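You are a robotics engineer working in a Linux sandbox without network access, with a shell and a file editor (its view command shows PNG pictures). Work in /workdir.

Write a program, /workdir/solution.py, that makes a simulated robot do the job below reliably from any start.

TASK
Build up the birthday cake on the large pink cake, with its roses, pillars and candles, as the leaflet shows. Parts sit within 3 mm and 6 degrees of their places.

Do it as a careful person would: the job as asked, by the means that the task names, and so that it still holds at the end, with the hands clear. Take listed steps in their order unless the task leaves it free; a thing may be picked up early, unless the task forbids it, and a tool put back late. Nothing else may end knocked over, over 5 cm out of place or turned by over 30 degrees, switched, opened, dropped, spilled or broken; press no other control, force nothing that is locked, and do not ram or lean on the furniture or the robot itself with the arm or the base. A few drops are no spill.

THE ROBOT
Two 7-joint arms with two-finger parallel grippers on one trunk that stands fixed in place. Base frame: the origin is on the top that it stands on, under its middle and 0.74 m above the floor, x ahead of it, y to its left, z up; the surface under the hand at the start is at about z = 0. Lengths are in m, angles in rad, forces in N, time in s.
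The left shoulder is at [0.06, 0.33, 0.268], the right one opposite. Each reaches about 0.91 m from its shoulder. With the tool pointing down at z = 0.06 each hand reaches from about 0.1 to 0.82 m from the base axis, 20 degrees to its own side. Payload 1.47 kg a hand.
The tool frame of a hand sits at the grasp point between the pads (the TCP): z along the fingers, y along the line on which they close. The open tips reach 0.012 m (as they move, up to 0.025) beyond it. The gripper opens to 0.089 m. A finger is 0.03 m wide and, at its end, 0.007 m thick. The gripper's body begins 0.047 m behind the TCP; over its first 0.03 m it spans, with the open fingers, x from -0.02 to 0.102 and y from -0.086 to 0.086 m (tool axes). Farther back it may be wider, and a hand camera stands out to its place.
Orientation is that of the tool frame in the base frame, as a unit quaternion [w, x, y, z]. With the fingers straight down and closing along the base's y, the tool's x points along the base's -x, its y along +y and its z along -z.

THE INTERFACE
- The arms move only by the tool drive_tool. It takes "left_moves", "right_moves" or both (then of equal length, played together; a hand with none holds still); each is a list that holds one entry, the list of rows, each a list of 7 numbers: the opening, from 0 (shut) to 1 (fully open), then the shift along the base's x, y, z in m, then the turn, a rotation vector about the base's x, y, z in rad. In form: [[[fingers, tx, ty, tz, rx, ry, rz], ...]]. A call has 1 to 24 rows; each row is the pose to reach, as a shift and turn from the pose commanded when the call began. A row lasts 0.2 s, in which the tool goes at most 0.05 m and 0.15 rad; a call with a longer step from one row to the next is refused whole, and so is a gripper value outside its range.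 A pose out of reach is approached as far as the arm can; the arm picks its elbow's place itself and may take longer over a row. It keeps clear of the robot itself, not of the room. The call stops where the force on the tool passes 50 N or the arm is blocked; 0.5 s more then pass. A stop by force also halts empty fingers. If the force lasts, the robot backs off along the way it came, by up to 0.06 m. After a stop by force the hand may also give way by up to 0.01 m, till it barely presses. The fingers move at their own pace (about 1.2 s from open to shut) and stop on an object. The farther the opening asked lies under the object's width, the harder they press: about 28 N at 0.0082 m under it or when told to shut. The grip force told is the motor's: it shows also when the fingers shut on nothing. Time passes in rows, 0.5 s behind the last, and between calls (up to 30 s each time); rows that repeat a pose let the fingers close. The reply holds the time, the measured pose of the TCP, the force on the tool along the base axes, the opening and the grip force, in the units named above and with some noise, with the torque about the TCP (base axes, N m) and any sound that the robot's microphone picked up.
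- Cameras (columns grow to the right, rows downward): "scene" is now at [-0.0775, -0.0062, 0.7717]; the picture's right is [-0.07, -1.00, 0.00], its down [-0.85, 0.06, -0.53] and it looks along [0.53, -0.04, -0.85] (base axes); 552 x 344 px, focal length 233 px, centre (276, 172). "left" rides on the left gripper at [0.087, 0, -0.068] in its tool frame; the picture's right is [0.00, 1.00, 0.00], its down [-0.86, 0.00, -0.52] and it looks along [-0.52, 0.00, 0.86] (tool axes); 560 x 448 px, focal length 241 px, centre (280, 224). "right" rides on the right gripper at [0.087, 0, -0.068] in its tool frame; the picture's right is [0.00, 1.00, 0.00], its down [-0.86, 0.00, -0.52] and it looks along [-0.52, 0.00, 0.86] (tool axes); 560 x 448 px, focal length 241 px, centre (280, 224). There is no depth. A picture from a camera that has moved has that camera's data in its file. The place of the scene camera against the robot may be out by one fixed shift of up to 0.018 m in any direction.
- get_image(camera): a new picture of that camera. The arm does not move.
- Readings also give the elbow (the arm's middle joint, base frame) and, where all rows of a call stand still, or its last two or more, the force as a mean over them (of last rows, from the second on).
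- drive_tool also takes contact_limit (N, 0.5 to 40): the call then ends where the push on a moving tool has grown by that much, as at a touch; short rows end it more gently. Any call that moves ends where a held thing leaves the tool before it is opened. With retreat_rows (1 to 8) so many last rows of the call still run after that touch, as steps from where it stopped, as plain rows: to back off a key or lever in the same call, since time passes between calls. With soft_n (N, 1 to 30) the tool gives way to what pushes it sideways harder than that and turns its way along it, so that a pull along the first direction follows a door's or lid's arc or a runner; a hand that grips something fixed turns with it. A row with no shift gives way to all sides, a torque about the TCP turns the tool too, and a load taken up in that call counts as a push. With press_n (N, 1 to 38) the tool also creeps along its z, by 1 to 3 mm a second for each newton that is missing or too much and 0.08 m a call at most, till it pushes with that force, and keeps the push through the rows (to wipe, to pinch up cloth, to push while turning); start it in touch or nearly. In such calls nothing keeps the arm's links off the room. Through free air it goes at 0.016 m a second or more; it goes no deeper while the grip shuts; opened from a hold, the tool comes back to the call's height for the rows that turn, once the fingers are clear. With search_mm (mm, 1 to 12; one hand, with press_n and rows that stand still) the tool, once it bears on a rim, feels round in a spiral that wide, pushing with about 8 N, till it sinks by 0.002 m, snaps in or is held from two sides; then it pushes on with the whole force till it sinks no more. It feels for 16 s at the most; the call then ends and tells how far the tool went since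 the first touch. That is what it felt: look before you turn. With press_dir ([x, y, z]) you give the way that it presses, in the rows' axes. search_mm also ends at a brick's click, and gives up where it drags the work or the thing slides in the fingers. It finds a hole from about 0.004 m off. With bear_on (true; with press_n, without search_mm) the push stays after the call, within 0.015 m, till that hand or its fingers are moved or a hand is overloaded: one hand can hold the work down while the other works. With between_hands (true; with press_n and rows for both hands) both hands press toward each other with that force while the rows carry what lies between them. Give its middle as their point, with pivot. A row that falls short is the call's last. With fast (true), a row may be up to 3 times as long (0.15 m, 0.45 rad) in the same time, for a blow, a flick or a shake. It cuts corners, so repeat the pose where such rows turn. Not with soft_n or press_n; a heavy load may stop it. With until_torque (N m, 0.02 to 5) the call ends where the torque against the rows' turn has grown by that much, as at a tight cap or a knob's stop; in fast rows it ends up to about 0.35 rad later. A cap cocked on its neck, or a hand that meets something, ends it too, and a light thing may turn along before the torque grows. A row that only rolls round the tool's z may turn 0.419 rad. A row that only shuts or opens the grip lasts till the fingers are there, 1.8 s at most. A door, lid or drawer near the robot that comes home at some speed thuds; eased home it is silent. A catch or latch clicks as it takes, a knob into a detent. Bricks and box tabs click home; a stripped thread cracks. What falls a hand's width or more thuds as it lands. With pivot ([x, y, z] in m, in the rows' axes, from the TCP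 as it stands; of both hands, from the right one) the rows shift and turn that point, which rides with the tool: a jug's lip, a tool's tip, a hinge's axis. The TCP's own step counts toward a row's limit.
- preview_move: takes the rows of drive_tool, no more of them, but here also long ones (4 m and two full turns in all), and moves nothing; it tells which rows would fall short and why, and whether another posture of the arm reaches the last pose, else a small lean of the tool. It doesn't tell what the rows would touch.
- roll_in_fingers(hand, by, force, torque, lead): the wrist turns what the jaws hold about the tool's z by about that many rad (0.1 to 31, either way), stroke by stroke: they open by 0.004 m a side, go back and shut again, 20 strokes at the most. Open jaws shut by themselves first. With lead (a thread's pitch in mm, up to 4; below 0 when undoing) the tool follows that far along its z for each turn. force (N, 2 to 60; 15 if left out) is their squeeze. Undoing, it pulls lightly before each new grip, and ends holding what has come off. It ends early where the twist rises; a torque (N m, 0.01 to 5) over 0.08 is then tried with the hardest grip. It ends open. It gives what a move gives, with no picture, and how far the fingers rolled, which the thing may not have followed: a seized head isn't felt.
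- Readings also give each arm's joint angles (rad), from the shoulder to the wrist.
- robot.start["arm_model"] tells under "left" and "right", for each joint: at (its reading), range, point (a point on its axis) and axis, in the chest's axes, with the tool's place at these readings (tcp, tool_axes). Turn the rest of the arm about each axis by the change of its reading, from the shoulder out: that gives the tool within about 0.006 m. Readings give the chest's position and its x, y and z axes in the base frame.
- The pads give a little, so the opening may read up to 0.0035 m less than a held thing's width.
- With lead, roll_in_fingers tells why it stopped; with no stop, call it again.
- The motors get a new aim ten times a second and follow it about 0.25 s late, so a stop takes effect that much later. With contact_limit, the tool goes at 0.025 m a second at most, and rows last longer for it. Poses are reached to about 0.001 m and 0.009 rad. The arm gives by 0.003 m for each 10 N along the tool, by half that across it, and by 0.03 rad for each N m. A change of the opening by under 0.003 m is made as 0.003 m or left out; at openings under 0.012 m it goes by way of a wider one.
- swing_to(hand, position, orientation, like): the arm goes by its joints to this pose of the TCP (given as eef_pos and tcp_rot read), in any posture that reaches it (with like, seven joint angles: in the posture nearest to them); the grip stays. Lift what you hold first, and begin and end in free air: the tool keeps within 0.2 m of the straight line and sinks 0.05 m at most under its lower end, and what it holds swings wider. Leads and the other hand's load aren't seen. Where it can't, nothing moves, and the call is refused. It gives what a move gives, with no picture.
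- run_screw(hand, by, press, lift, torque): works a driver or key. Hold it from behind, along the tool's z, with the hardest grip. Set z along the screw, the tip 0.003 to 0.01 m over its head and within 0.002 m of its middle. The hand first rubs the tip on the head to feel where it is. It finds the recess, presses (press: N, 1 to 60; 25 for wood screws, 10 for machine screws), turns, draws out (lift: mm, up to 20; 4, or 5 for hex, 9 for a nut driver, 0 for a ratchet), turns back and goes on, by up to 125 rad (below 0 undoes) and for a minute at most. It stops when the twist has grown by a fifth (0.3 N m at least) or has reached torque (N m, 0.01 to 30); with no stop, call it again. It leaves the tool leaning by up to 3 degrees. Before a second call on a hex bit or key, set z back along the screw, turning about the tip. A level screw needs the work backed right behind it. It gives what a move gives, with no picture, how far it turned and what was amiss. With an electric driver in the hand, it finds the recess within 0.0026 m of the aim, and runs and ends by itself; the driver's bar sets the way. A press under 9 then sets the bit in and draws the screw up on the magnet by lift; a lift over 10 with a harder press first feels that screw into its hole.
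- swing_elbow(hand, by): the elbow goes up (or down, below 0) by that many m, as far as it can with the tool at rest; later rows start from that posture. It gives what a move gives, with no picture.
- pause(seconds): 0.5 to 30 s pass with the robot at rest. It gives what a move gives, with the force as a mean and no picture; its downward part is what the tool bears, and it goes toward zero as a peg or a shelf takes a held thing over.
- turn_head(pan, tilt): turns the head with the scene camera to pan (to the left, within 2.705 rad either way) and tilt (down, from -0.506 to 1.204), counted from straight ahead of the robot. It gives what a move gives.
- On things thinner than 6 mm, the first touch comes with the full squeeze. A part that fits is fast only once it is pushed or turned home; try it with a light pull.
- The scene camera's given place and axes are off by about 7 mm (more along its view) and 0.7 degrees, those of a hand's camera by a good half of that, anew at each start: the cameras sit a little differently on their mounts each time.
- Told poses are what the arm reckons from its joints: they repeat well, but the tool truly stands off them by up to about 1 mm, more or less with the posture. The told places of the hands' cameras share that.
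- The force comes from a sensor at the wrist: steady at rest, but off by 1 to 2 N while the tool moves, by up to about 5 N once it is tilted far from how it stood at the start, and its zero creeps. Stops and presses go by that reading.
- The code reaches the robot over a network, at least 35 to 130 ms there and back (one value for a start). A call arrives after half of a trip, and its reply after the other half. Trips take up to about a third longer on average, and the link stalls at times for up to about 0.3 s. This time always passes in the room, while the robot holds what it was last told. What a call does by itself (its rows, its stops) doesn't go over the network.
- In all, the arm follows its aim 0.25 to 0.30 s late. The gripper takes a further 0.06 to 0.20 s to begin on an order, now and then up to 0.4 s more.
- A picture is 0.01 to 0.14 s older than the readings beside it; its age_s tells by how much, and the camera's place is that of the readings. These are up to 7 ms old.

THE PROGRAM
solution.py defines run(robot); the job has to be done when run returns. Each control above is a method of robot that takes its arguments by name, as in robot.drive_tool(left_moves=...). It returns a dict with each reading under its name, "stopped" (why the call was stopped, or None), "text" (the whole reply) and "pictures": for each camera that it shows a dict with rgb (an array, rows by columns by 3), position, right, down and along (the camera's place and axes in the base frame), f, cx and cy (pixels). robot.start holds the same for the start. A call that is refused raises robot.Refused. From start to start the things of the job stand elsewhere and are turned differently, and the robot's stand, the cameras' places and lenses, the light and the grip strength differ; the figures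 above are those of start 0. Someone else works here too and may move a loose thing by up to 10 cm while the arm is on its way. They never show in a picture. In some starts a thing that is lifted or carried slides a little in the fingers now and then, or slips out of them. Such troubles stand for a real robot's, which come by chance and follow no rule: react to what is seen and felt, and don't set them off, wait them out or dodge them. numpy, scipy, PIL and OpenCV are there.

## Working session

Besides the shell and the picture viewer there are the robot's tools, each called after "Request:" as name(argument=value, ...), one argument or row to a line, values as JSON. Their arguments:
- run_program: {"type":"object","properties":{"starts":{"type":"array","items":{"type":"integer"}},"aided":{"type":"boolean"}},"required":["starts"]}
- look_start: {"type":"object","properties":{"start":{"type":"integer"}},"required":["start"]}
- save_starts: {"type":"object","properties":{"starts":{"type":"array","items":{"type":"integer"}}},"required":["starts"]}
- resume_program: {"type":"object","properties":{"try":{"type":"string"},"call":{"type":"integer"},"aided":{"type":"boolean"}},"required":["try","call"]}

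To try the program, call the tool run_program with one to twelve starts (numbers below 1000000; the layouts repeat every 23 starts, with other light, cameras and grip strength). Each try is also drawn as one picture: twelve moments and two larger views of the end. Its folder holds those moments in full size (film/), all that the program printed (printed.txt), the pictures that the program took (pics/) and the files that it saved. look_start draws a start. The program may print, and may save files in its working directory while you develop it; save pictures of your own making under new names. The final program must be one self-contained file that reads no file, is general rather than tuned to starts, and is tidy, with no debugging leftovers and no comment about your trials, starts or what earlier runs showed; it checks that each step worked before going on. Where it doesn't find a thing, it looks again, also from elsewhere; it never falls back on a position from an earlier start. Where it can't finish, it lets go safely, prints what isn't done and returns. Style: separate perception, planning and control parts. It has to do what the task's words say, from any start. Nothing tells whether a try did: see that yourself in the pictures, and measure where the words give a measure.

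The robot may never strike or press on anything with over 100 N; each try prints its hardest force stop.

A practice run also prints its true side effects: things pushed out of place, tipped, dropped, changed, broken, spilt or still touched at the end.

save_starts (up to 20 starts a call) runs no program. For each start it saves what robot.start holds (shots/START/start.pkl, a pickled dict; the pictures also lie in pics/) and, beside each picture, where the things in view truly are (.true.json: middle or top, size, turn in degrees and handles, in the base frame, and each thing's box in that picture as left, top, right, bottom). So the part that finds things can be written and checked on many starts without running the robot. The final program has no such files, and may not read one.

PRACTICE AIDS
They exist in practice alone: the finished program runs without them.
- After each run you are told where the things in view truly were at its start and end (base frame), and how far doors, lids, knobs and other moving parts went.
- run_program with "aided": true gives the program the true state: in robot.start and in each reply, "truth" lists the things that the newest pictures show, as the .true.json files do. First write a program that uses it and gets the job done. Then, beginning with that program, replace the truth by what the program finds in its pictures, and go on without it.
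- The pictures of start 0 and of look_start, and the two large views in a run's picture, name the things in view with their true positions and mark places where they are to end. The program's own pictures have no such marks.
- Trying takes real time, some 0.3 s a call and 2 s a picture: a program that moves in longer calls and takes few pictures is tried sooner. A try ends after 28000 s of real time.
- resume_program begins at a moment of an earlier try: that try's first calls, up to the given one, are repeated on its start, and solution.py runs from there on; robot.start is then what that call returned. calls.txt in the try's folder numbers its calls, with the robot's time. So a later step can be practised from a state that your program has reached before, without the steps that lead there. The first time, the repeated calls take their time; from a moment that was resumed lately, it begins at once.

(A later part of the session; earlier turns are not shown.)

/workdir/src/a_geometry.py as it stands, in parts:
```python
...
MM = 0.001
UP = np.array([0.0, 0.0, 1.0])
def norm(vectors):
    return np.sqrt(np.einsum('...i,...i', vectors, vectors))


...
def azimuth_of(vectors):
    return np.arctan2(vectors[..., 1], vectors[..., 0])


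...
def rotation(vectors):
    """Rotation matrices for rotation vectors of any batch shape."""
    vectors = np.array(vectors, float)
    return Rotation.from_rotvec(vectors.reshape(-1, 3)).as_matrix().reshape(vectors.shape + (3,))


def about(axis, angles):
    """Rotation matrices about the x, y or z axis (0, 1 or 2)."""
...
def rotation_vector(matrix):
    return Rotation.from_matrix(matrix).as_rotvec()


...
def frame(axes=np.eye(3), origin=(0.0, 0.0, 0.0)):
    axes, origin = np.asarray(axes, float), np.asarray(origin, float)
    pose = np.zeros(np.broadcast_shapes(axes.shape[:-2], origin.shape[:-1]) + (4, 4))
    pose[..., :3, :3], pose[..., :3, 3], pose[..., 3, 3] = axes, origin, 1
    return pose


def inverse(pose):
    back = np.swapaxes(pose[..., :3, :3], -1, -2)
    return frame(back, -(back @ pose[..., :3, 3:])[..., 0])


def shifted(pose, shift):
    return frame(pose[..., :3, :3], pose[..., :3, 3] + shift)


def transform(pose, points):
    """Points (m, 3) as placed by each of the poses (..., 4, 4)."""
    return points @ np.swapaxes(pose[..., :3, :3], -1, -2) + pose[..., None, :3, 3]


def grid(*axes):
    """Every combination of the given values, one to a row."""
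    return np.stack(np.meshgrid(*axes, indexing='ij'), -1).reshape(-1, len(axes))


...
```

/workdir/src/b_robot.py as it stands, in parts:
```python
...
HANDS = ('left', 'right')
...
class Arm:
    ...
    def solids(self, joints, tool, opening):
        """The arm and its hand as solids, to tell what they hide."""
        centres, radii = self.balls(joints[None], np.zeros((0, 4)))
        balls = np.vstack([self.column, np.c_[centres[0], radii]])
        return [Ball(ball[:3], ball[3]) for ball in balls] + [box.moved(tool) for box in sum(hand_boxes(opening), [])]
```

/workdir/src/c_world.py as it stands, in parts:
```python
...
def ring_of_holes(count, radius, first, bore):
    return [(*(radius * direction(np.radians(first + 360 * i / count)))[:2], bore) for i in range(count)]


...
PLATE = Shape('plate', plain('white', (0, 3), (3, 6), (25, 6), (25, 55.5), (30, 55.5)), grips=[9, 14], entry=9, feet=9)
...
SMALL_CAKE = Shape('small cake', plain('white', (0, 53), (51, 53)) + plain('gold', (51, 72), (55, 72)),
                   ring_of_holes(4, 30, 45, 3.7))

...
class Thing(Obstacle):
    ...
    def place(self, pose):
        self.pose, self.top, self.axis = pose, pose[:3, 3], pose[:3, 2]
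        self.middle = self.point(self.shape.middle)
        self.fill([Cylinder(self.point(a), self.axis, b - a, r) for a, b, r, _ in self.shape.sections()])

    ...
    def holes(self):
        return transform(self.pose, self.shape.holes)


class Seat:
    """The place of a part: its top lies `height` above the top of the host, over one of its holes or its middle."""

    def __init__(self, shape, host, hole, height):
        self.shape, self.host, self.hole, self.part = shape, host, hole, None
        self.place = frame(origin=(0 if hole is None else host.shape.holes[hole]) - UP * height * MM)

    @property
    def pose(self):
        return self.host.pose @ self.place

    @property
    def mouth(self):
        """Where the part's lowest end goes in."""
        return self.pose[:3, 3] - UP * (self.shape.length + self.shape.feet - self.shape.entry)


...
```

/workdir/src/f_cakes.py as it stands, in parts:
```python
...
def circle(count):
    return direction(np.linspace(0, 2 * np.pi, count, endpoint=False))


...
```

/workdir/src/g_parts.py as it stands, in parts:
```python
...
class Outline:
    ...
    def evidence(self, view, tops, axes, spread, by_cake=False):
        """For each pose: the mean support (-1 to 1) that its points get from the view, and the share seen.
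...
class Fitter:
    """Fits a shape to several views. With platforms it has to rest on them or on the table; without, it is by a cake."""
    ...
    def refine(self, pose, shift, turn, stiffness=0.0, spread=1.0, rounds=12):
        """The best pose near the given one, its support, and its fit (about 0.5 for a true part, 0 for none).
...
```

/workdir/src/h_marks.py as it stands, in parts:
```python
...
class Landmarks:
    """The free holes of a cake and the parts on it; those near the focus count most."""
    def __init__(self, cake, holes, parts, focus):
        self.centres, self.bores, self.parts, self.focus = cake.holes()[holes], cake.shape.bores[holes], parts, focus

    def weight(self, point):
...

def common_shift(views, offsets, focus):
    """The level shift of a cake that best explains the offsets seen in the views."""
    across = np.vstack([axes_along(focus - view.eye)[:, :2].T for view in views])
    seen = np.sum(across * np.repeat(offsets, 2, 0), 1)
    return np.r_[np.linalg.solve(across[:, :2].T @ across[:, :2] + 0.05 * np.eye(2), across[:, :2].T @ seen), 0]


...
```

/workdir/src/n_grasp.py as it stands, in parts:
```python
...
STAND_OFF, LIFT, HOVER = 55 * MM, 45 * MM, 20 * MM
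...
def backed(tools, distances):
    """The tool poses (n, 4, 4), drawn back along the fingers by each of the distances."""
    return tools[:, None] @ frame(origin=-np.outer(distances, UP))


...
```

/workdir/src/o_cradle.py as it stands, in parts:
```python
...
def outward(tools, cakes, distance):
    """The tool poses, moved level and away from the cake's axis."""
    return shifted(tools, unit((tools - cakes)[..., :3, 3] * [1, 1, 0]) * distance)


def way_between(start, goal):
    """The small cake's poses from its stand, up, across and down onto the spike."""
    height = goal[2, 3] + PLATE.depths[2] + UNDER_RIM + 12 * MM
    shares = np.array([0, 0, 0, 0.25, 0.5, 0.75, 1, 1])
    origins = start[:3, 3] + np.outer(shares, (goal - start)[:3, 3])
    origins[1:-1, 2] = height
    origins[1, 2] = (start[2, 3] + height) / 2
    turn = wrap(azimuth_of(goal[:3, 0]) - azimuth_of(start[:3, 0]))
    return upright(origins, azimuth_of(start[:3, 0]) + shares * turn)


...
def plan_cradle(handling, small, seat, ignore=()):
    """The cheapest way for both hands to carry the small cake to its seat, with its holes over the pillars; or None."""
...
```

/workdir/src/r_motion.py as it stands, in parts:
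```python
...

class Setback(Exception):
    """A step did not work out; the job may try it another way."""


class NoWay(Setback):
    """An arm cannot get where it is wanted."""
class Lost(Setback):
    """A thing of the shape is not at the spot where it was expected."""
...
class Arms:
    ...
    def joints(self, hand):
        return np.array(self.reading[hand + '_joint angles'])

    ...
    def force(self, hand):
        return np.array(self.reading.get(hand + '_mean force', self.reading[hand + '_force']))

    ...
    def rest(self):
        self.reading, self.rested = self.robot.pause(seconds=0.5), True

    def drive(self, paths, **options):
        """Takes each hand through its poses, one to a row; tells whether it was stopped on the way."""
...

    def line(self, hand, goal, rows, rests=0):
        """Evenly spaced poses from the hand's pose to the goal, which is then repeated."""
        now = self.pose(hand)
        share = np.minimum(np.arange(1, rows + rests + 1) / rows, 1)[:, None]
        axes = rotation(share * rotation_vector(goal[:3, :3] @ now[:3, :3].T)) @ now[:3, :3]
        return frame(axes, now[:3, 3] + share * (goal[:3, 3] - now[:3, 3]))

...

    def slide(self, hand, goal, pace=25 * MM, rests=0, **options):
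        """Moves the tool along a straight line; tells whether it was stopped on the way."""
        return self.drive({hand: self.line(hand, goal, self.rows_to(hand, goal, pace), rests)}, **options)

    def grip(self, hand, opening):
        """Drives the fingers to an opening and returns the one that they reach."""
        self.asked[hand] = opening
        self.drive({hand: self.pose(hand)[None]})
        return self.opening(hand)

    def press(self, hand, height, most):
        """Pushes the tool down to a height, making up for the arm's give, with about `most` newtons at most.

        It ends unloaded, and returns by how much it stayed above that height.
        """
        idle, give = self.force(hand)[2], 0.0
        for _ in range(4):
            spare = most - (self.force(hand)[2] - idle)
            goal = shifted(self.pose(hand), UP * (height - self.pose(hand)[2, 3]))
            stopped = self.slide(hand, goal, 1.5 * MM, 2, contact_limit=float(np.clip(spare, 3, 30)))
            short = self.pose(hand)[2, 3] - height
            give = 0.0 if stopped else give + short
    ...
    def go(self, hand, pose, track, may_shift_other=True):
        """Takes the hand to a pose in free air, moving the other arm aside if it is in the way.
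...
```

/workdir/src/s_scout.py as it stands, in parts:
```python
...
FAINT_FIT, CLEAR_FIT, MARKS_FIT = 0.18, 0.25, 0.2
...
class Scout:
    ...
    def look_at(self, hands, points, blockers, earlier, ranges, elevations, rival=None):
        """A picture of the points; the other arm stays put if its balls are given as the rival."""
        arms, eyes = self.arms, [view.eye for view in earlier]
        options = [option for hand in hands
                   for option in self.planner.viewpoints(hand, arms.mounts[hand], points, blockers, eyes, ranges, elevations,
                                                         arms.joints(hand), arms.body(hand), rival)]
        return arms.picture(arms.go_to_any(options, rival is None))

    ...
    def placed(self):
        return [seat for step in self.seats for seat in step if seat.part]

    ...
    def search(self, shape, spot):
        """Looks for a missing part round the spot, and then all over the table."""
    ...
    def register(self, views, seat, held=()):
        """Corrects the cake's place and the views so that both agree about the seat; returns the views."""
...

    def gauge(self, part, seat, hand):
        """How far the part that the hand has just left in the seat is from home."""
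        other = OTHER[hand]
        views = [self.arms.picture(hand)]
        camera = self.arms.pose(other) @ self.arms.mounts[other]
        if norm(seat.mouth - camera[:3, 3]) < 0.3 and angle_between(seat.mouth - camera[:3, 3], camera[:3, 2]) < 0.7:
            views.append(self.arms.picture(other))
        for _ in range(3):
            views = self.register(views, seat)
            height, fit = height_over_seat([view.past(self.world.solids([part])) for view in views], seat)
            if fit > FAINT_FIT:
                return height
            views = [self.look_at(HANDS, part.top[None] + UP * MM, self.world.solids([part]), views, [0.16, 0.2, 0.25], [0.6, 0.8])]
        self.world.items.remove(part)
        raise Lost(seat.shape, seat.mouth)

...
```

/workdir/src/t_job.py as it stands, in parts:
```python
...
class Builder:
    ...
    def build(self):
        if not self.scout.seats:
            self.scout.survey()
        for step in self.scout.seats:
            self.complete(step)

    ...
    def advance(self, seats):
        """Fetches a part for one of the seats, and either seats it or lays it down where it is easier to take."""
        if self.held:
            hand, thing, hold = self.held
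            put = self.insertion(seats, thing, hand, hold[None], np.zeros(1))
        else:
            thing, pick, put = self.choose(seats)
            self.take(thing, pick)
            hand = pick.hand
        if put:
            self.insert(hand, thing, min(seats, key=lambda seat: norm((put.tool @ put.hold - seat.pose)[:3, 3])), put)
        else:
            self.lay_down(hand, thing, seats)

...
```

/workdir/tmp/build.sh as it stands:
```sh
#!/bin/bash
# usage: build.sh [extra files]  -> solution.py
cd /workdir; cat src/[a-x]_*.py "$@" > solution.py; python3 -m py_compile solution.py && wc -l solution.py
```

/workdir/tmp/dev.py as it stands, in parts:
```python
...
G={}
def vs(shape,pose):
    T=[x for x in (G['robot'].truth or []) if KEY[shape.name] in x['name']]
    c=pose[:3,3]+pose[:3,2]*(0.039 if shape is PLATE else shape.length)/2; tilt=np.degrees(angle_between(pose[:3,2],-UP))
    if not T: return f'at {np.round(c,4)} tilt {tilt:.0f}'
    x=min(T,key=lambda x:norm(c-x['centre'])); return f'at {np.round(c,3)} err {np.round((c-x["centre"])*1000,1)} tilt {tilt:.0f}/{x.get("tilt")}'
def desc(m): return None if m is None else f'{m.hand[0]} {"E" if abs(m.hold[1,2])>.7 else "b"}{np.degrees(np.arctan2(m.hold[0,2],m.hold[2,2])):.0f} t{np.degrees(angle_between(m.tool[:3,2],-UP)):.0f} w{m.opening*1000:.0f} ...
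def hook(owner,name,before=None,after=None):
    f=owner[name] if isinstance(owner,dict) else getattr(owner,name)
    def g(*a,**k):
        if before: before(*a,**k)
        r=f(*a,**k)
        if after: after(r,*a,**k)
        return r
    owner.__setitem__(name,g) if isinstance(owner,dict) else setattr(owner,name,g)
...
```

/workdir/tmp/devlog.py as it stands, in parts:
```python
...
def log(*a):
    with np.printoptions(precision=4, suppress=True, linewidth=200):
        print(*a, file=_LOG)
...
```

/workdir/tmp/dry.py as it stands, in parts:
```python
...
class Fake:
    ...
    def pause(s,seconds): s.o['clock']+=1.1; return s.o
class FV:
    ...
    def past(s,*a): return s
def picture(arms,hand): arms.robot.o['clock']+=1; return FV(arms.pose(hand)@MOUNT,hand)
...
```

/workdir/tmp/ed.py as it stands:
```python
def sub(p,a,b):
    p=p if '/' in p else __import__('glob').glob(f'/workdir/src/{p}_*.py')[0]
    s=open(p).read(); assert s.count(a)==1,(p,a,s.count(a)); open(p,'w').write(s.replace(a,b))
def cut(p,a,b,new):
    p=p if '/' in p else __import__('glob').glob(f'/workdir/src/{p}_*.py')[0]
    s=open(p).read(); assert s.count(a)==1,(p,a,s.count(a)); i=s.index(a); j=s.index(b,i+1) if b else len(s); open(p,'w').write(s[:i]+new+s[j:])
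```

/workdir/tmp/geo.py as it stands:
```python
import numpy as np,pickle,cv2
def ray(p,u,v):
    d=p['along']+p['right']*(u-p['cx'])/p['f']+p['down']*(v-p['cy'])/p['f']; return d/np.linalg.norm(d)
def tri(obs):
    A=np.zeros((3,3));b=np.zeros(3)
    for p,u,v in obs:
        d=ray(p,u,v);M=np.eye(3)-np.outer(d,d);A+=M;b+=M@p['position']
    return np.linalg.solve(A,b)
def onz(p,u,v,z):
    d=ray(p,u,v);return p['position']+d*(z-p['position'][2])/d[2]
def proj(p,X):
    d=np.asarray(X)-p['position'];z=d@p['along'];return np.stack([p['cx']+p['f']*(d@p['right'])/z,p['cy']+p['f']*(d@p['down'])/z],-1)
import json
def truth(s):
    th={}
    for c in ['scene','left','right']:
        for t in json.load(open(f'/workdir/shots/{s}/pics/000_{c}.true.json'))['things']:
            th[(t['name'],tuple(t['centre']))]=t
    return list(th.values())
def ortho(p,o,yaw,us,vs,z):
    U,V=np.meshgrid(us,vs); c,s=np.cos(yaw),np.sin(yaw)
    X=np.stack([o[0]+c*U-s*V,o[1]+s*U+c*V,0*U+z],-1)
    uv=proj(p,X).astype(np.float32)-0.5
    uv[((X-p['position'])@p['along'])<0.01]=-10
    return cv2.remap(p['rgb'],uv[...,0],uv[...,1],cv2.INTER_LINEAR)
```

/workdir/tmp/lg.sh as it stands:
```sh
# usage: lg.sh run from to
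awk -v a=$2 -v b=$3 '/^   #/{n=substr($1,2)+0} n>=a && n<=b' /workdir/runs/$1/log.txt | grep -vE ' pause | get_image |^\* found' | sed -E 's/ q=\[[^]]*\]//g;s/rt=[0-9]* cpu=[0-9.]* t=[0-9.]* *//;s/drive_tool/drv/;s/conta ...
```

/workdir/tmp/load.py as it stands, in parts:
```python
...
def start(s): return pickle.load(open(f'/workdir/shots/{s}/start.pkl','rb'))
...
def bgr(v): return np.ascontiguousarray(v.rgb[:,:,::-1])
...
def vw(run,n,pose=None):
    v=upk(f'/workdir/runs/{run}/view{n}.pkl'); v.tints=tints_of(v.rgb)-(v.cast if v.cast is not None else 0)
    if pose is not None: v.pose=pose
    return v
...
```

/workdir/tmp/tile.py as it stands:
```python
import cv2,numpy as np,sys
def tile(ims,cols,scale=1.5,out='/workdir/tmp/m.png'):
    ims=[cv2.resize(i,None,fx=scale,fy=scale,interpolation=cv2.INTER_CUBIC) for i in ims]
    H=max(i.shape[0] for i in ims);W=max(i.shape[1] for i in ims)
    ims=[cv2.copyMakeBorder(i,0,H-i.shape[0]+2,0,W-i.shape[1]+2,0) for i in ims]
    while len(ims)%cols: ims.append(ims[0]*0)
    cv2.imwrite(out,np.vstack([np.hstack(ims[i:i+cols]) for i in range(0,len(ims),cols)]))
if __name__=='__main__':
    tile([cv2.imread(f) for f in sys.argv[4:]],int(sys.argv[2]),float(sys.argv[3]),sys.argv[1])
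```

```bash
cd /workdir; cat > tmp/e.py <<'E'
exec(open('/workdir/tmp/ed.py').read())
sub('a','''def transform(pose, points):''','''def blend(start, goal, shares):
    """Poses at these shares of the straight way between two poses."""
    shares = np.asarray(shares, float)[..., None]
    axes = rotation(shares * rotation_vector(goal[:3, :3] @ start[:3, :3].T)) @ start[:3, :3]
    return frame(axes, start[:3, 3] + shares * (goal - start)[:3, 3])


def steps_between(start, goal, pace, turn):
    """How many steps, of the given length and turn at most, lead from one pose to another."""
    angle = norm(rotation_vector(goal[:3, :3] @ start[:3, :3].T))
    return int(np.ceil(max(norm((goal - start)[:3, 3]) / pace, angle / turn, 1)))


def transform(pose, points):''')
cut('r','    def line(self','    def grip(self','''    def slide(self, hand, goal, pace=25 * MM, rests=0, **options):
        return self.slide_all({hand: goal}, pace, rests, **options)

    def slide_all(self, goals, pace, rests=0, **options):
        """Moves each tool along a straight line and keeps it there for some rows; tells whether it was stopped."""
        rows = min(max(steps_between(self.pose(hand), goal, pace, 0.1) for hand, goal in goals.items()), MOST_ROWS - rests)
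        shares = np.minimum(np.arange(1, rows + rests + 1) / rows, 1)
        return self.drive({hand: blend(self.pose(hand), goal, shares) for hand, goal in goals.items()}, **options)

    def bear(self, start, goal, pace, **options):
        """Moves both hands as one, so that what they bear goes gently from one pose to another; tells of a stop."""
        calls = steps_between(start, goal, pace * (MOST_ROWS - 1), 0.5)
        for begin, end in itertools.pairwise(blend(start, goal, np.linspace(0, 1, calls + 1))):
            rows = np.clip(steps_between(begin, end, pace, 0.025), 3, MOST_ROWS - 1)
            speeds = np.r_[np.minimum(np.minimum(np.arange(rows), np.arange(rows)[::-1]) + 1, 3), 0]
            motions = blend(begin, end, np.cumsum(speeds) / speeds.sum()) @ inverse(begin)
            if self.drive({hand: motions @ self.pose(hand) for hand in HANDS}, **options):
                return True
        return False

''')
sub('r','''class Setback(Exception):''','''MOST_ROWS = 24


class Setback(Exception):''')
sub('h','''        self.centres, self.bores, self.parts, self.focus = cake.holes()[holes], cake.shape.bores[holes], parts, focus
''','''        self.centres, self.bores = cake.holes()[holes], cake.shape.bores[holes]
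        self.top, self.parts, self.focus = cake.top, parts, focus
''')
sub('h','''

def common_shift''','''
    def motion(self, views, span, turn, rise, random):
        """The motion of the cake, by about that shift, turn and rise at most, that the views bear out best; and the fit."""
        def motions(values):
            return frame(about(2, values[..., 3]), self.top + values[..., :3]) @ frame(origin=-self.top)

        def score(values):
            return sum(self.evidence(view, motions(values))[0] for view in views)

        steps = np.array([2.5 * MM, 2.5 * MM, 3 * MM, 3 * MM / norm(self.centres - self.top).max(initial=0.075)])
        counts = np.floor(np.array([span, span, rise, turn]) / steps)
        tries = grid(*(np.arange(-count, count + 1) for count in counts)) * steps
        best = tries[np.concatenate([score(some) for some in np.array_split(tries, 1 + len(tries) // 2000)]).argmax()]
        values, total = search(score, best, steps * [0.5, 0.5, 0.5 if rise else 1e-4, 0.5], random, 7, 60)
        return motions(values), total / (0.1 + sum(self.evidence(view, motions(values[None]))[1] for view in views))


def common_shift''')
sub('s','''    def gauge(self''','''    def views_round(self, thing, ranges, elevations, count=2):
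        """Pictures of a thing's top from different sides."""
        points, views = thing.top + UP * MM + 0.6 * thing.shape.radii[0] * circle(4), []
        for _ in range(count):
            views.append(self.look_at(HANDS, points, self.world.solids([thing]), views, ranges, elevations))
        return views

    def find_small_cake(self, span, rise):
        """Corrects the small cake's pose by its holes; it may be off by that much sideways and upward."""
        views = self.views_round(self.small, [0.17, 0.21, 0.26], [0.85, 1.05, 0.7])
        marks = Landmarks(self.small, list(range(len(SMALL_CAKE.holes))), [], self.small.top)
        motion, fit = marks.motion([view.past(self.world.solids([self.small])) for view in views], span, np.pi / 4, rise, self.random)
        if fit < MARKS_FIT:
            raise Lost(SMALL_CAKE, self.small.top)
        self.small.place(motion @ self.small.pose)

    def find_spike(self, seat):
        """Moves the small cake's seat to where the plate's spike truly stands."""
        plate = next(other.part for other in self.placed() if other.shape is PLATE)
        views = self.register(self.views_round(plate, [0.22, 0.26, 0.3], [0.7, 0.9]), seat)
        fitter = Fitter(PLATE, [view.past(self.world.solids([plate])) for view in views], self.random)
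        pose, _, fit = fitter.refine(plate.pose, 1.5 * MM, 0.01, 0.01)
        if fit > FAINT_FIT:
            seat.shift((pose - seat.pose)[:3, 3] * [1, 1, 0])

    def gauge(self''')
sub('c','''    @property
    def mouth''','''    def shift(self, shift):
        self.place = inverse(self.host.pose) @ shifted(self.pose, shift)

    @property
    def mouth''')
sub('c',"ring_of_holes(4, 30, 45, 3.7))","ring_of_holes(4, 30, 45, 3.7), entry=25)")
sub('c',"""        return self.pose[:3, 3] - UP * (self.shape.length + self.shape.feet - self.shape.entry)""","""        return self.pose[:3, 3] - UP * (self.shape.length + self.shape.feet - self.shape.entry)""")
sub('o',"goal[2, 3] + PLATE.depths[2] + UNDER_RIM","goal[2, 3] + SMALL_CAKE.entry + UNDER_RIM")
sub('t','''        if self.held:
            hand, thing, hold = self.held
''','''        if seats[0].shape is SMALL_CAKE:
            return Bearer(self.scout, self.handling).mount(seats[0])
        if self.held:
            hand, thing, hold = self.held
''')
E
python3 tmp/e.py
cat > src/t_bear.py <<'E'
# ======================================================================================
# Control: the small cake
# ======================================================================================

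SQUEEZE = 0.8 * MM


class Bearer:
    """Carries the small cake on the fingers of both hands, which touch nothing but its board."""

    def __init__(self, scout, handling):
        self.scout, self.handling, self.arms, self.cake = scout, handling, scout.arms, scout.small
        self.holds = {}

    def mount(self, seat):
        """Brings the cake from its stand onto the spike."""
        self.scout.find_spike(seat)
        self.scout.find_small_cake(20 * MM, 0)
        plan = plan_cradle(self.handling, self.cake, seat)
        if plan is None:
            raise Setback('no way to take the small cake')
        self.approach(plan.moves)
        self.slip_under(plan.moves)
        self.lift(plan.way)
        self.lower(plan.way[-1])
        self.release()
        self.scout.find_small_cake(8 * MM, 12 * MM)
        seat.part = self.cake

    def pose(self):
        """Where the hands bear the cake."""
        return blend(*(self.arms.pose(hand) @ hold for hand, hold in self.holds.items()), 0.5)

    def weight(self):
        self.arms.rest()
        return -sum(self.arms.force(hand)[2] for hand in HANDS)

    def approach(self, moves):
        """Takes both hands to their places beside the cake."""
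        for move in moves:
            self.arms.grip(move.hand, move.opening)
        for first, second in (moves[::-1], moves):
            self.arms.go(first.hand, first.tool, first.joints[0])
            try:
                return self.arms.go(second.hand, second.tool, second.joints[0], may_shift_other=False)
            except NoWay:
                continue
        raise NoWay('no free way for both arms')

    def slip_under(self, moves):
        tools = {move.hand: self.cake.pose @ inverse(move.hold) for move in moves}
        for slack, back, pace, limit in ((RIM_SLACK, 25 * MM, 10 * MM, 5), (RIM_SLACK, 0, 3 * MM, 5), (-SQUEEZE, 0, 1 * MM, 12)):
            goals = {hand: backed(outward(tool, self.cake.pose, slack)[None], [back])[0, 0] for hand, tool in tools.items()}
            self.idle = self.weight()
            if self.arms.slide_all(goals, pace, 2, contact_limit=limit) and slack > 0:
                self.arms.slide_all({move.hand: move.tool for move in moves}, 10 * MM)
                raise Setback('the fingers met something on their way under the small cake')
        self.holds = {hand: inverse(self.arms.pose(hand)) @ self.cake.pose for hand in HANDS}

    def lift(self, way):
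        """Draws the cake off its peg and carries it to above the spike."""
        self.arms.bear(way[0], shifted(way[0], UP * 14 * MM), 1.2 * MM)
        self.weight()
        self.arms.picture('left'); self.arms.picture('right')
        self.arms.bear(shifted(way[0], UP * 14 * MM), way[2], 6 * MM)
        self.weight()
        self.arms.bear(way[2], way[-2], 6 * MM)
        self.weight()

    def lower(self, home):
        hover = shifted(home, UP * (SMALL_CAKE.entry + 5 * MM))
        self.arms.bear(self.pose(), hover, 4 * MM)
        self.arms.picture('left'); self.arms.picture('right')
        self.arms.bear(self.pose(), hover, 1 * MM)
        for height in (20, 12, 4, -2):
            self.weight()
            self.arms.bear(self.pose(), shifted(self.pose(), UP * (home[2, 3] + height * MM - self.pose()[2, 3])), 0.8 * MM, contact_limit=5)
        self.weight()
        self.arms.picture('left'); self.arms.picture('right')
        self.cake.place(home)

    def release(self):
        clear = {hand: outward(self.arms.pose(hand), self.cake.pose, RIM_SLACK) for hand in HANDS}
        self.arms.slide_all(clear, 1 * MM, 1)
        self.arms.slide_all({hand: backed(tool[None], [STAND_OFF])[0, 0] for hand, tool in clear.items()}, 8 * MM)


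E
git mv 2>/dev/null; mv src/t_job.py src/u_job.py; cat tmp/ed.py; cat >> tmp/dev.py <<'E'
hook(Landmarks,'motion',after=lambda r,m,*a:log('* motion',np.round((transform(r[0],m.top[None])[0]-m.top)*1000,1),round(np.degrees(azimuth_of(r[0][:3,0])),1),'fit',round(r[1],2)))
hook(Scout,'find_small_cake',after=lambda r,s,*a:log('* small',vs(SMALL_CAKE,s.small.pose)))
hook(Scout,'find_spike',after=lambda r,s,seat:log('* spike',np.round(seat.place[:3,3]*1000,1),vs(PLATE,shifted(seat.pose,-UP*.030))))
hook(Bearer,'weight',after=lambda r,b:log('* weight',round(r,2),b.arms.force('left'),b.arms.force('right'),*([vs(SMALL_CAKE,b.pose())] if b.holds else [])))
hook(globals(),'plan_cradle',after=lambda r,*a:log('* cradle',r and [desc(m) for m in r.moves]))
E
cat > tmp/r2.py <<'E'
def run(robot):
    b=begin(robot,resume=RESUME)
    try: b.build()
    except Exception: log(traceback.format_exc()); print(traceback.format_exc()[-300:])
E
tail -3 runs/014_start3/calls.txt | cut -c1-150; grep STATE runs/014_start3/log.txt | tail -2;  grep STATE runs/014_start6/log.txt | tail -1
```

```text
def sub(p,a,b):
    p=p if '/' in p else __import__('glob').glob(f'/workdir/src/{p}_*.py')[0]
    s=open(p).read(); assert s.count(a)==1,(p,a,s.count(a)); open(p,'w').write(s.replace(a,b))
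def cut(p,a,b,new):
    p=p if '/' in p else __import__('glob').glob(f'/workdir/src/{p}_*.py')[0]
    s=open(p).read(); assert s.count(a)==1,(p,a,s.count(a)); i=s.index(a); j=s.index(b,i+1) if b else len(s); open(p,'w').write(s[:i]+new+s[j:])
455 686.2 s pause
456 686.3 s get_image
457 686.4 s get_image
== STATE 423 plate 1 t=641.9 rt=1515
== STATE 457 small cake 1 t=686.2 rt=1607
== STATE 562 small cake 1 t=830.2 rt=1919
```

```bash
cd /workdir; cat > tmp/res.sh <<'E'
# usage: res.sh run state
echo "RESUME='/workdir/runs/$1/state$2.pkl'" > /workdir/tmp/r0.py; bash /workdir/tmp/build.sh tmp/devlog.py tmp/dev.py tmp/r0.py tmp/r2.py
E
bash tmp/res.sh 014_start3 457
```

```text
2527 solution.py
```

Request:
resume_program(
  try="014_start3",
  call=457,
  aided=true,
)

```text
start 3: the program ran to its end; ended at 898 s after 168 calls; force stops 0; side effects: none; picture: runs/015_start3/film.png
truly, at the start (base frame, m): large pink cake middle [0.463, -0.032, 0.049], turned 135.0 degrees; spiked cake pillar middle [0.429, -0.236, 0.014], turned -23.0 degrees; spiked cake pillar middle [0.404, -0.177, 0.019], turned 152.0 degrees; spiked cake pillar middle [0.569, -0.234, 0.021], turned 46.0 degrees; spiked cake pillar middle [0.578, -0.368, 0.036], turned -131.0 degrees; red sugar rose middle [0.679, -0.401, 0.029], turned -12.0 degrees; yellow sugar rose middle [0.82, -0.166, 0.019], turned -25.0 degrees; red sugar rose middle [0.761, -0.314, 0.029], turned -71.0 degrees; yellow sugar rose middle [0.632, -0.3, 0.029], turned 85.0 degrees; red sugar rose middle [0.648, -0.007, 0.029], turned 141.0 degrees; yellow sugar rose middle [0.689, -0.061, 0.029], turned -42.0 degrees; separator plate middle [0.598, -0.166, 0.03], turned 135.0 degrees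; small white cake middle [0.216, 0.131, 0.066], turned 135.0 degrees; gold candle holder middle [0.487, 0.142, 0.027], turned 162.0 degrees; blue twist candle middle [0.392, 0.202, 0.039], turned 135.0 degrees; gold candle holder middle [0.18, 0.026, 0.017], turned 130.0 degrees
truly, at the end (base frame, m): large pink cake middle [0.463, -0.032, 0.049], turned 135.0 degrees; spiked cake pillar middle [0.463, 0.008, 0.101], turned -63.0 degrees; spiked cake pillar middle [0.423, -0.031, 0.101], turned -65.0 degrees; red sugar rose middle [0.41, 0.021, 0.086], turned 144.0 degrees; yellow sugar rose middle [0.482, 0.041, 0.086], turned 104.0 degrees; red sugar rose middle [0.444, -0.104, 0.086], turned -54.0 degrees; yellow sugar rose middle [0.391, -0.051, 0.086], turned -23.0 degrees; red sugar rose middle [0.535, -0.012, 0.086], turned 55.0 degrees; yellow sugar rose middle [0.516, -0.084, 0.086], turned -6.0 degrees; separator plate middle [0.463, -0.032, 0.148], turned -136.0 degrees; small white cake middle [0.293, -0.052, 0.038], turned -52.0 degrees; gold candle holder middle [0.487, 0.142, 0.027], turned 162.0 degrees; blue twist candle middle [0.392, 0.202, 0.039], turned 135.0 degrees; gold candle holder middle [0.18, 0.026, 0.017], turned 130.0 degrees; blue twist candle middle [0.357, 0.237, 0.039], turned 135.0 degrees; gold candle holder middle [0.239, 0.345, 0.017], turned 89.0 degrees
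y", line 2124, in mount
    self.scout.find_small_cake(20 * MM, 0)
    ~~~~~~~~~~~~~~~~~~~~~~~~~~^^^^^^^^^^^^
  File "solution.py", line 2465, in g
    r=f(*a,**k)
  File "solution.py", line 2062, in find_small_cake
    raise Lost(SMALL_CAKE, self.small.top)
<run_path>.Lost: a small cake is missing
```

```bash
cd /workdir; bash tmp/lg.sh 015_start3 457 520 175 | head -70
```

```text
 #458 sw left p=[0.5362, 0.0661, 0.2381] F=[0.2, -0.3, 0.7] w=0.0317
 #461 sw right p=[0.4497, -0.186, 0.2219] F=[0.0, -0.6, 0.5] w=0.0208
* offset left 460 [-0.5 1.2 -0.1] 0.22 d=0.22 el=40
* offset right 463 [-0.1 0.2 0.3] 0.32 d=0.22 el=40
* spike [ 0.5 -0.4 -110. ] at [ 0.462 -0.031 0.147] err [-0.5 -0.4 -0.6] tilt 0/0
 #464 sw left p=[0.2931, 0.1265, 0.1507] F=[0.2, 0.3, 0.3] w=0.0317
 #467 sw left p=[0.2351, 0.1363, 0.2185] F=[0.0, -0.1, 0.6] w=0.0317
* motion [-0.3 0.4 -0. ] -0.0 fit 0.49
* small at [0.216 0.131 0.065] err [-0.4 0.2 -0.5] tilt 0/0
* cradle ['l b-30 t30 w55 c4.2', 'r b30 t30 w55 c2.8']
 #470 drv left n=1 d=[0. 0. 0.] p=[0.2352, 0.1363, 0.2185] F=[-0.12, -0.07, 0.39] w=0.0547
 #471 drv right n=1 d=[0. 0. 0.] p=[0.4506, -0.186, 0.2217] F=[-0.06, -0.37, 0.42] w=0.0547
 #472 sw right p=[0.3741, -0.0166, 0.201] F=[0.2, -0.8, 0.4] w=0.0547
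 #473 sw right p=[0.2301, 0.016, 0.0861] F=[0.2, -0.5, 0.5] w=0.0547
 #474 sw left p=[0.4297, 0.3343, 0.2042] F=[-0.9, -0.1, 0.2] w=0.0547
 #475 sw left p=[0.4341, 0.2716, 0.1635] F=[-0.7, -0.1, 0.1] w=0.0547
 #476 sw left p=[0.2305, 0.2461, 0.0871] F=[-0.1, 0.1, 0.3] w=0.0547
* weight -0.69 [-0.15 -0.1 0.26] [ 0.16 -0.52 0.43]
 #478 drv cl=5 left n=6 d=[ -2. -14.9 -26.6] p=[0.2289, 0.2313, 0.0601] F=[-0.12, -0.18, 0.17] w=0.0547 right n=6 d=[ -1.9 15.1 -25.9] p=[0.2293, 0.0311, 0.0606] F=[-0.07, -0.
* weight -0.79 [-0.11 -0.08 0.32] [-0.11 -0.66 0.47]
 #480 drv cl=5 left n=11 d=[ -1.8 -12.5 -21.2] p=[0.2273, 0.219, 0.039] F=[-0.24, -0.11, 0.19] w=0.0547 right n=11 d=[ -2.2 12.5 -21.8] p=[0.2272, 0.0439, 0.039] F=[-0.11, -0.
* weight -0.82 [-0.26 -0.04 0.19] [-0.1 -0.35 0.63]
 #482 drv cl=12 left n=8 d=[-0.9 -5. -0.1] p=[0.2261, 0.2138, 0.0388] F=[-0.15, -0.18, 0.28] w=0.0547 right n=8 d=[-0.6 4.4 -0.1] p=[0.2269, 0.0484, 0.039] F=[0.05, -0.72, 0.4
 #483 drv left n=13 d=[ 0. 0. 14.] p=[0.2256, 0.2145, 0.0524] F=[-0.5, 0.5, -1.7] w=0.0547 right n=13 d=[ 0. 0. 14.] p=[0.2262, 0.048, 0.0522] F=[0.0, -1.1, -1.0] w=0.0547
* weight 2.58 [-0.35 0.61 -1.6 ] [-0.01 -1.03 -0.98] at [0.215 0.131 0.079] err [1. 0.4 4.8] tilt 0/1
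* MOVED small white cake [0.216 0.131 0.066] [0.214 0.131 0.074] 1 None
 #487 drv left n=14 d=[ 0. 0. 76.2] p=[0.2259, 0.2141, 0.1287] F=[-0.3, 1.3, -1.3] w=0.0547 right n=14 d=[ 0. 0. 76.2] p=[0.2262, 0.0477, 0.1287] F=[-0.1, -1.9, -1.1] w=0.0547
 #488 drv left n=14 d=[ 0. 0. 76.2] p=[0.2264, 0.2141, 0.2046] F=[-0.1, 2.7, -1.6] w=0.0547 right n=14 d=[ 0. 0. 76.2] p=[0.2265, 0.048, 0.2053] F=[-0.1, -3.2, -1.0] w=0.0547
* weight 2.9 [-0.31 2.48 -1.72] [ 0.06 -3.02 -1.18] at [0.215 0.131 0.231] err [1.5 0.1 8.1] tilt 0/2
 #490 drv left n=18 d=[ 82.3 -54.2 -0. ] p=[0.3083, 0.1594, 0.205] F=[-0.4, 0.1, 0.1] w=0.0547 right n=18 d=[ 82.3 -54.2 -0. ] p=[0.3088, -0.0054, 0.2051] F=[0.0, -0.4, 0.6] w
 #491 drv left n=18 d=[ 82.3 -54.2 0. ] p=[0.391, 0.1054, 0.2048] F=[-0.1, 0.0, 0.3] w=0.0547 right n=18 d=[ 82.3 -54.2 0. ] p=[0.391, -0.0603, 0.2057] F=[-0.1, -0.5, 0.4] w=0
 #492 drv left n=18 d=[ 82.3 -54.2 0. ] p=[0.4733, 0.0515, 0.2048] F=[-0.3, 0.0, 0.2] w=0.0547 right n=18 d=[ 82.3 -54.2 0. ] p=[0.4732, -0.1144, 0.2055] F=[-0.3, -0.3, 0.6] w
* weight -0.71 [-0.38 -0.04 0.09] [-0.21 -0.36 0.62] at [ 0.462 -0.031 0.232] err [169.3 20.7 193.8] tilt 0/180
 #494 drv left n=10 d=[ 0.1 -0.1 -32.5] p=[0.4724, 0.0509, 0.1727] F=[-0.3, 0.0, 0.3] w=0.0547 right n=10 d=[ 0.2 -0.1 -32.4] p=[0.4732, -0.1146, 0.173] F=[-0.2, -0.4, 0.8] w=
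* MOVED small white cake [0.214 0.131 0.074] [ 0.293 -0.052 0.038] 180 None
 #498 drv left n=4 d=[ 0.4 0.4 -0.4] p=[0.4733, 0.0517, 0.1718] F=[-0.3, -0.1, 0.2] w=0.0547 right n=4 d=[ 0.6 0.4 -0.3] p=[0.4743, -0.1134, 0.1731] F=[-0.2, -0.4, 0.7] w=0.05
* weight -0.98 [-0.26 -0.19 0.21] [-0.13 -0.5 0.77] at [ 0.463 -0.031 0.199] err [170. 21.2 161.2] tilt 0/180
 #500 drv cl=5 left n=14 d=[-0. 0. -9.8] p=[0.4732, 0.0514, 0.1633] F=[-0.3, 0.0, -0.1] w=0.0547 right n=14 d=[-0. 0. -9.8] p=[0.4734, -0.1133, 0.1628] F=[0.1, -0.3, 0.3] w=0.
* weight -0.58 [-0.22 -0.01 0.11] [ 0. -0.3 0.47] at [ 0.462 -0.031 0.19 ] err [169.5 21.1 151.7] tilt 0/180
 #502 drv cl=5 left n=12 d=[ 0. 0. -8.3] p=[0.4737, 0.0514, 0.1539] F=[-0.2, 0.0, 0.4] w=0.0547 right n=12 d=[ 0. -0. -8.3] p=[0.4739, -0.1138, 0.1544] F=[-0.1, -0.4, 0.5] w=0
* weight -0.83 [-0.3 -0.07 0.31] [-0.17 -0.35 0.52] at [ 0.463 -0.031 0.181] err [170. 20.9 142.9] tilt 0/180
 #504 drv cl=5 left n=11 d=[ 0. 0. -7.5] p=[0.4734, 0.0512, 0.1465] F=[-0.2, -0.2, 0.3] w=0.0547 right n=11 d=[ 0. -0. -7.5] p=[0.4737, -0.1135, 0.1467] F=[0.0, -0.4, 0.5] w=0
* weight -0.69 [-0.14 -0.02 0.26] [-0.03 -0.48 0.43] at [ 0.463 -0.031 0.173] err [169.8 20.9 135.4] tilt 0/180
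 #506 drv cl=5 left n=9 d=[ 0. 0. -6.] p=[0.4735, 0.0512, 0.1408] F=[-0.1, -0.2, 0.0] w=0.0547 right n=9 d=[ 0. -0. -6.] p=[0.4742, -0.1137, 0.141] F=[-0.1, -0.5, 0.5] w=0.054
* weight -0.63 [-0.26 -0.16 0.17] [-0.12 -0.49 0.46] at [ 0.463 -0.031 0.168] err [170. 20.8 129.6] tilt 0/180
 #510 drv left n=5 d=[0.5 4. 0. ] p=[0.4736, 0.0556, 0.1406] F=[-0.3, -0.1, 0.0] w=0.0547 right n=5 d=[ 0.6 -4. 0. ] p=[0.474, -0.118, 0.1409] F=[0.0, -0.5, 0.6] w=0.0547
 #511 drv left n=7 d=[ 3.8 26.7 47.9] p=[0.4781, 0.0829, 0.1884] F=[-0.2, -0.4, 0.0] w=0.0547 right n=7 d=[ 4.4 -27. 47.8] p=[0.4787, -0.1448, 0.189] F=[0.1, -0.3, 0.5] w=0.05
 #512 sw right p=[0.4531, -0.05, 0.2868] F=[0.0, -0.4, 0.4] w=0.0547
 #515 sw left p=[0.4496, 0.0574, 0.2326] F=[-0.4, -0.3, 0.0] w=0.0547
* motion [ 8.6 -1.4 -2. ] 1.0 fit 0.09
!! TROUBLE Lost a small cake is missing
== STATE 517 small cake 1 t=789.4 rt=137
 #518 sw left p=[0.4453, 0.0901, 0.2371] F=[-0.5, -0.2, 0.1] w=0.0547
```

View /workdir/runs/015_start3/film.png

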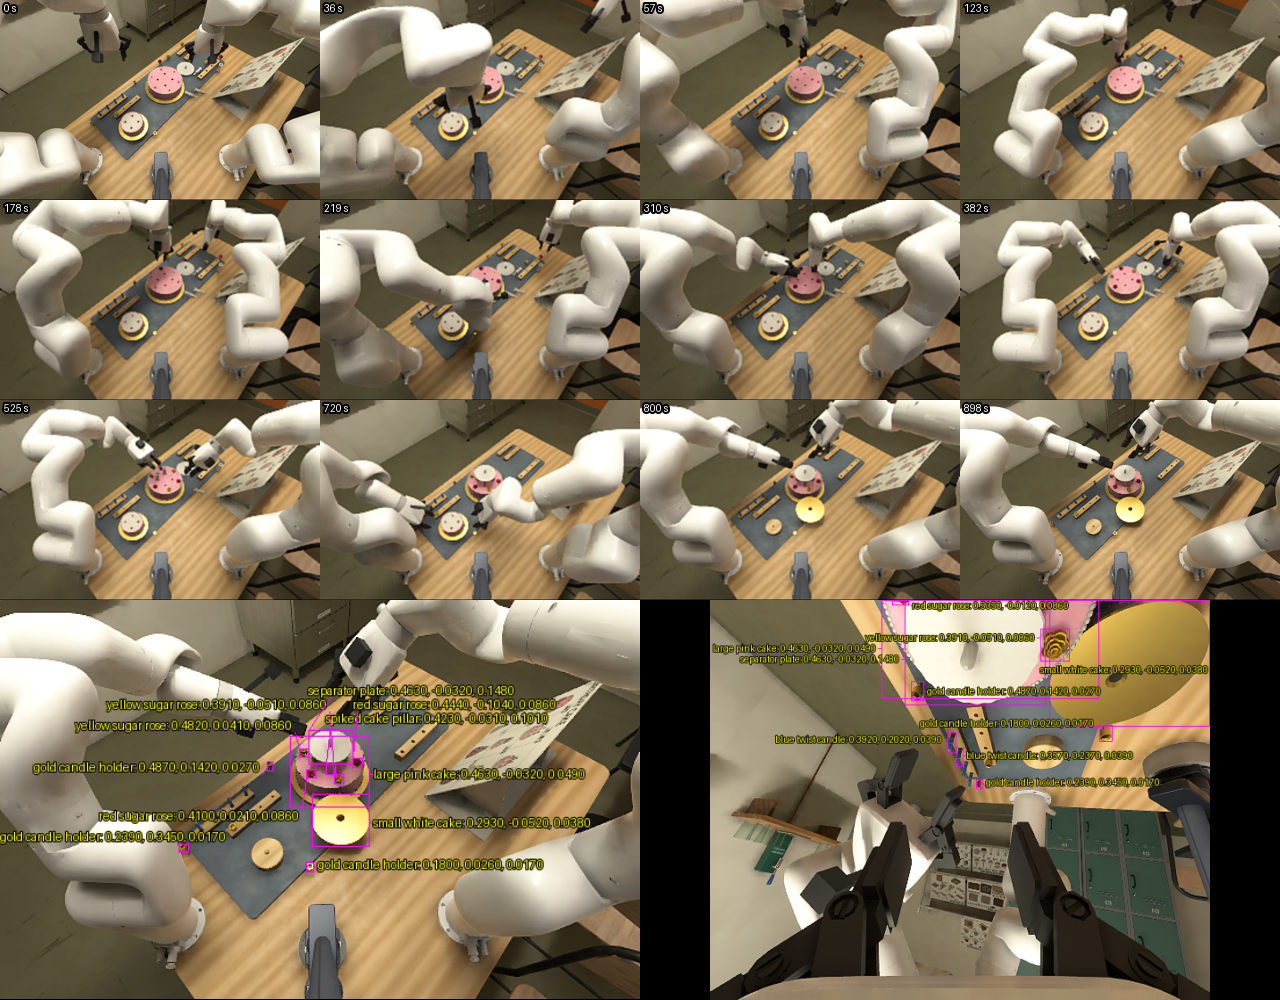

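```bash
cd /workdir; cat > tmp/t36.py <<'E'
exec(open('/workdir/tmp/load.py').read())
run=sys.argv[1]; ims=[]
for n in map(int,sys.argv[2:]):
    v=vw(run,n); ims.append(bgr(v))
cv2.imwrite('/workdir/tmp/m.png',np.hstack(ims))
E
python3 tmp/t36.py 015_start3 485 486; grep -E "#(482|483|487|488|490) " runs/015_start3/log.txt | grep -oE "q=\[[^]]*\]|F=\[[^]]*\]" | tr '\n' ' '
```

```text
F=[-0.15, -0.18, 0.28] q=[-0.33, 0.17, 0.0, 2.87, -2.17, -0.57, 0.18] F=[0.05, -0.72, 0.42] q=[1.1, 0.13, 0.09, 2.57, 1.69, 0.24, 0.99] F=[-0.5, 0.5, -1.7] q=[-0.31, 0.11, 0.0, 2.86, -2.24, -0.61, 0.28] F=[0.0, -1.1, -1.0] q=[1.1, 0.08, 0.09, 2.6, 1.59, 0.24, 1.09] F=[-0.3, 1.3, -1.3] q=[-0.26, -0.19, 0.05, 2.78, -2.46, -0.86, 0.7] F=[-0.1, -1.9, -1.1] q=[1.03, -0.2, 0.11, 2.69, 1.0, 0.34, 1.67] F=[-0.1, 2.7, -1.6] q=[-0.26, -0.39, 0.1, 2.66, -2.54, -1.12, 0.93] F=[-0.1, -3.2, -1.0] q=[0.94, -0.4, 0.13, 2.65, 0.69, 0.56, 1.97] F=[-0.4, 0.1, 0.1] q=[-0.19, -0.1, 0.27, 2.37, -2.48, -1.01, 1.12] F=[0.0, -0.4, 0.6] q=[0.82, -0.36, -0.06, 2.59, 0.65, 0.69, 1.74] 
```

View /workdir/tmp/m.png

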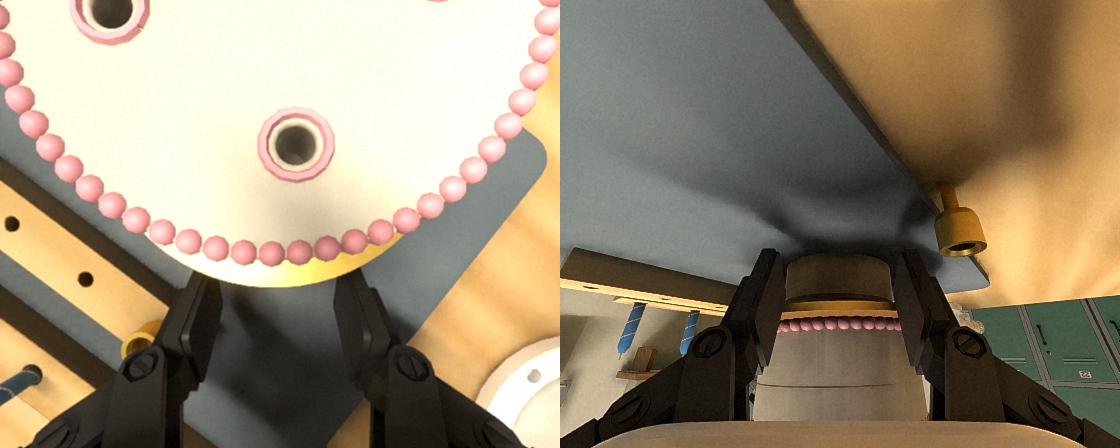

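```bash
cd /workdir; cat > tmp/x1.py <<'E'
def run(robot):
    b=begin(robot,resume='/workdir/runs/014_start3/state457.pkl'); A=b.arms
    B=Bearer(b.scout,b.handling); cake=b.scout.small; seat=b.scout.seats[3][0]
    plan=plan_cradle(b.handling,cake,seat); B.approach(plan.moves); B.slip_under(plan.moves)
    def rep(tag,pic=True):
        A.rest(); t=''
        if pic:
            A.picture('right'); x=[x for x in G['robot'].truth if 'small white' in x['name']]; t=x and (x[0]['centre'],x[0]['tilt'],x[0]['yaw'],x[0].get('foot_top_z'))
        log('* X',tag,'t',A.reading['clock'],A.force('left'),A.force('right'),'sep',round(norm((A.pose('left')-A.pose('right'))[:3,3])*1000,1),'z',round(A.pose('left')[2,3]*1000,1),t)
    def inward(d):
        A.slide_all({h:outward(A.pose(h),cake.pose,-d) for h in HANDS},1*MM,1)
    for i in range(6):
        inward(1*MM); rep('in',False)
        if A.force('left')[1]-A.force('right')[1]>10: break
    rep('closed'); A.bear(cake.pose,shifted(cake.pose,UP*14*MM),1.2*MM)
    for i in range(5): rep('hold'); G['robot'].pause(seconds=4)
    for i in range(5):
        inward(1*MM); rep('in')
        if A.force('left')[1]-A.force('right')[1]>30: break
    for i in range(4): G['robot'].pause(seconds=5); rep('hold')
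E
bash tmp/build.sh tmp/devlog.py tmp/dev.py tmp/x1.py
```

```text
2542 solution.py
```

Request:
resume_program(
  try="014_start3",
  call=457,
  aided=true,
)

```text
start 3: the program ran to its end; ended at 802 s after 70 calls; force stops 0; side effects: cake top is still touched; picture: runs/016_start3/film.png
truly, at the start (base frame, m): large pink cake middle [0.463, -0.032, 0.049], turned 135.0 degrees; spiked cake pillar middle [0.429, -0.236, 0.014], turned -23.0 degrees; spiked cake pillar middle [0.404, -0.177, 0.019], turned 152.0 degrees; spiked cake pillar middle [0.569, -0.234, 0.021], turned 46.0 degrees; spiked cake pillar middle [0.578, -0.368, 0.036], turned -131.0 degrees; red sugar rose middle [0.679, -0.401, 0.029], turned -12.0 degrees; yellow sugar rose middle [0.82, -0.166, 0.019], turned -25.0 degrees; red sugar rose middle [0.761, -0.314, 0.029], turned -71.0 degrees; yellow sugar rose middle [0.632, -0.3, 0.029], turned 85.0 degrees; red sugar rose middle [0.648, -0.007, 0.029], turned 141.0 degrees; yellow sugar rose middle [0.689, -0.061, 0.029], turned -42.0 degrees; separator plate middle [0.598, -0.166, 0.03], turned 135.0 degrees; small white cake middle [0.216, 0.131, 0.066], turned 135.0 degrees; gold candle holder middle [0.487, 0.142, 0.027], turned 162.0 degrees; blue twist candle middle [0.392, 0.202, 0.039], turned 135.0 degrees; gold candle holder middle [0.18, 0.026, 0.017], turned 130.0 degrees
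truly, at the end (base frame, m): large pink cake middle [0.463, -0.032, 0.049], turned 135.0 degrees; spiked cake pillar middle [0.463, -0.072, 0.101], turned -113.0 degrees; spiked cake pillar middle [0.463, 0.008, 0.101], turned -63.0 degrees; spiked cake pillar middle [0.503, -0.032, 0.101], turned 25.0 degrees; spiked cake pillar middle [0.423, -0.031, 0.101], turned -65.0 degrees; red sugar rose middle [0.41, 0.021, 0.086], turned 144.0 degrees; yellow sugar rose middle [0.482, 0.041, 0.086], turned 104.0 degrees; red sugar rose middle [0.444, -0.104, 0.086], turned -54.0 degrees; separator plate middle [0.463, -0.031, 0.148], turned -136.0 degrees; small white cake middle [0.213, 0.13, 0.076], turned 136.0 degrees; gold candle holder middle [0.487, 0.142, 0.027], turned 162.0 degrees; blue twist candle middle [0.392, 0.202, 0.039], turned 135.0 degrees; gold candle holder middle [0.18, 0.026, 0.017], turned 130.0 degrees; blue twist candle middle [0.357, 0.237, 0.039], turned 135.0 degrees; gold candle holder middle [0.239, 0.345, 0.017], turned 89.0 degrees; slate grey cake board middle [0.463, -0.032, 0.023], turned 135.0 degrees
```

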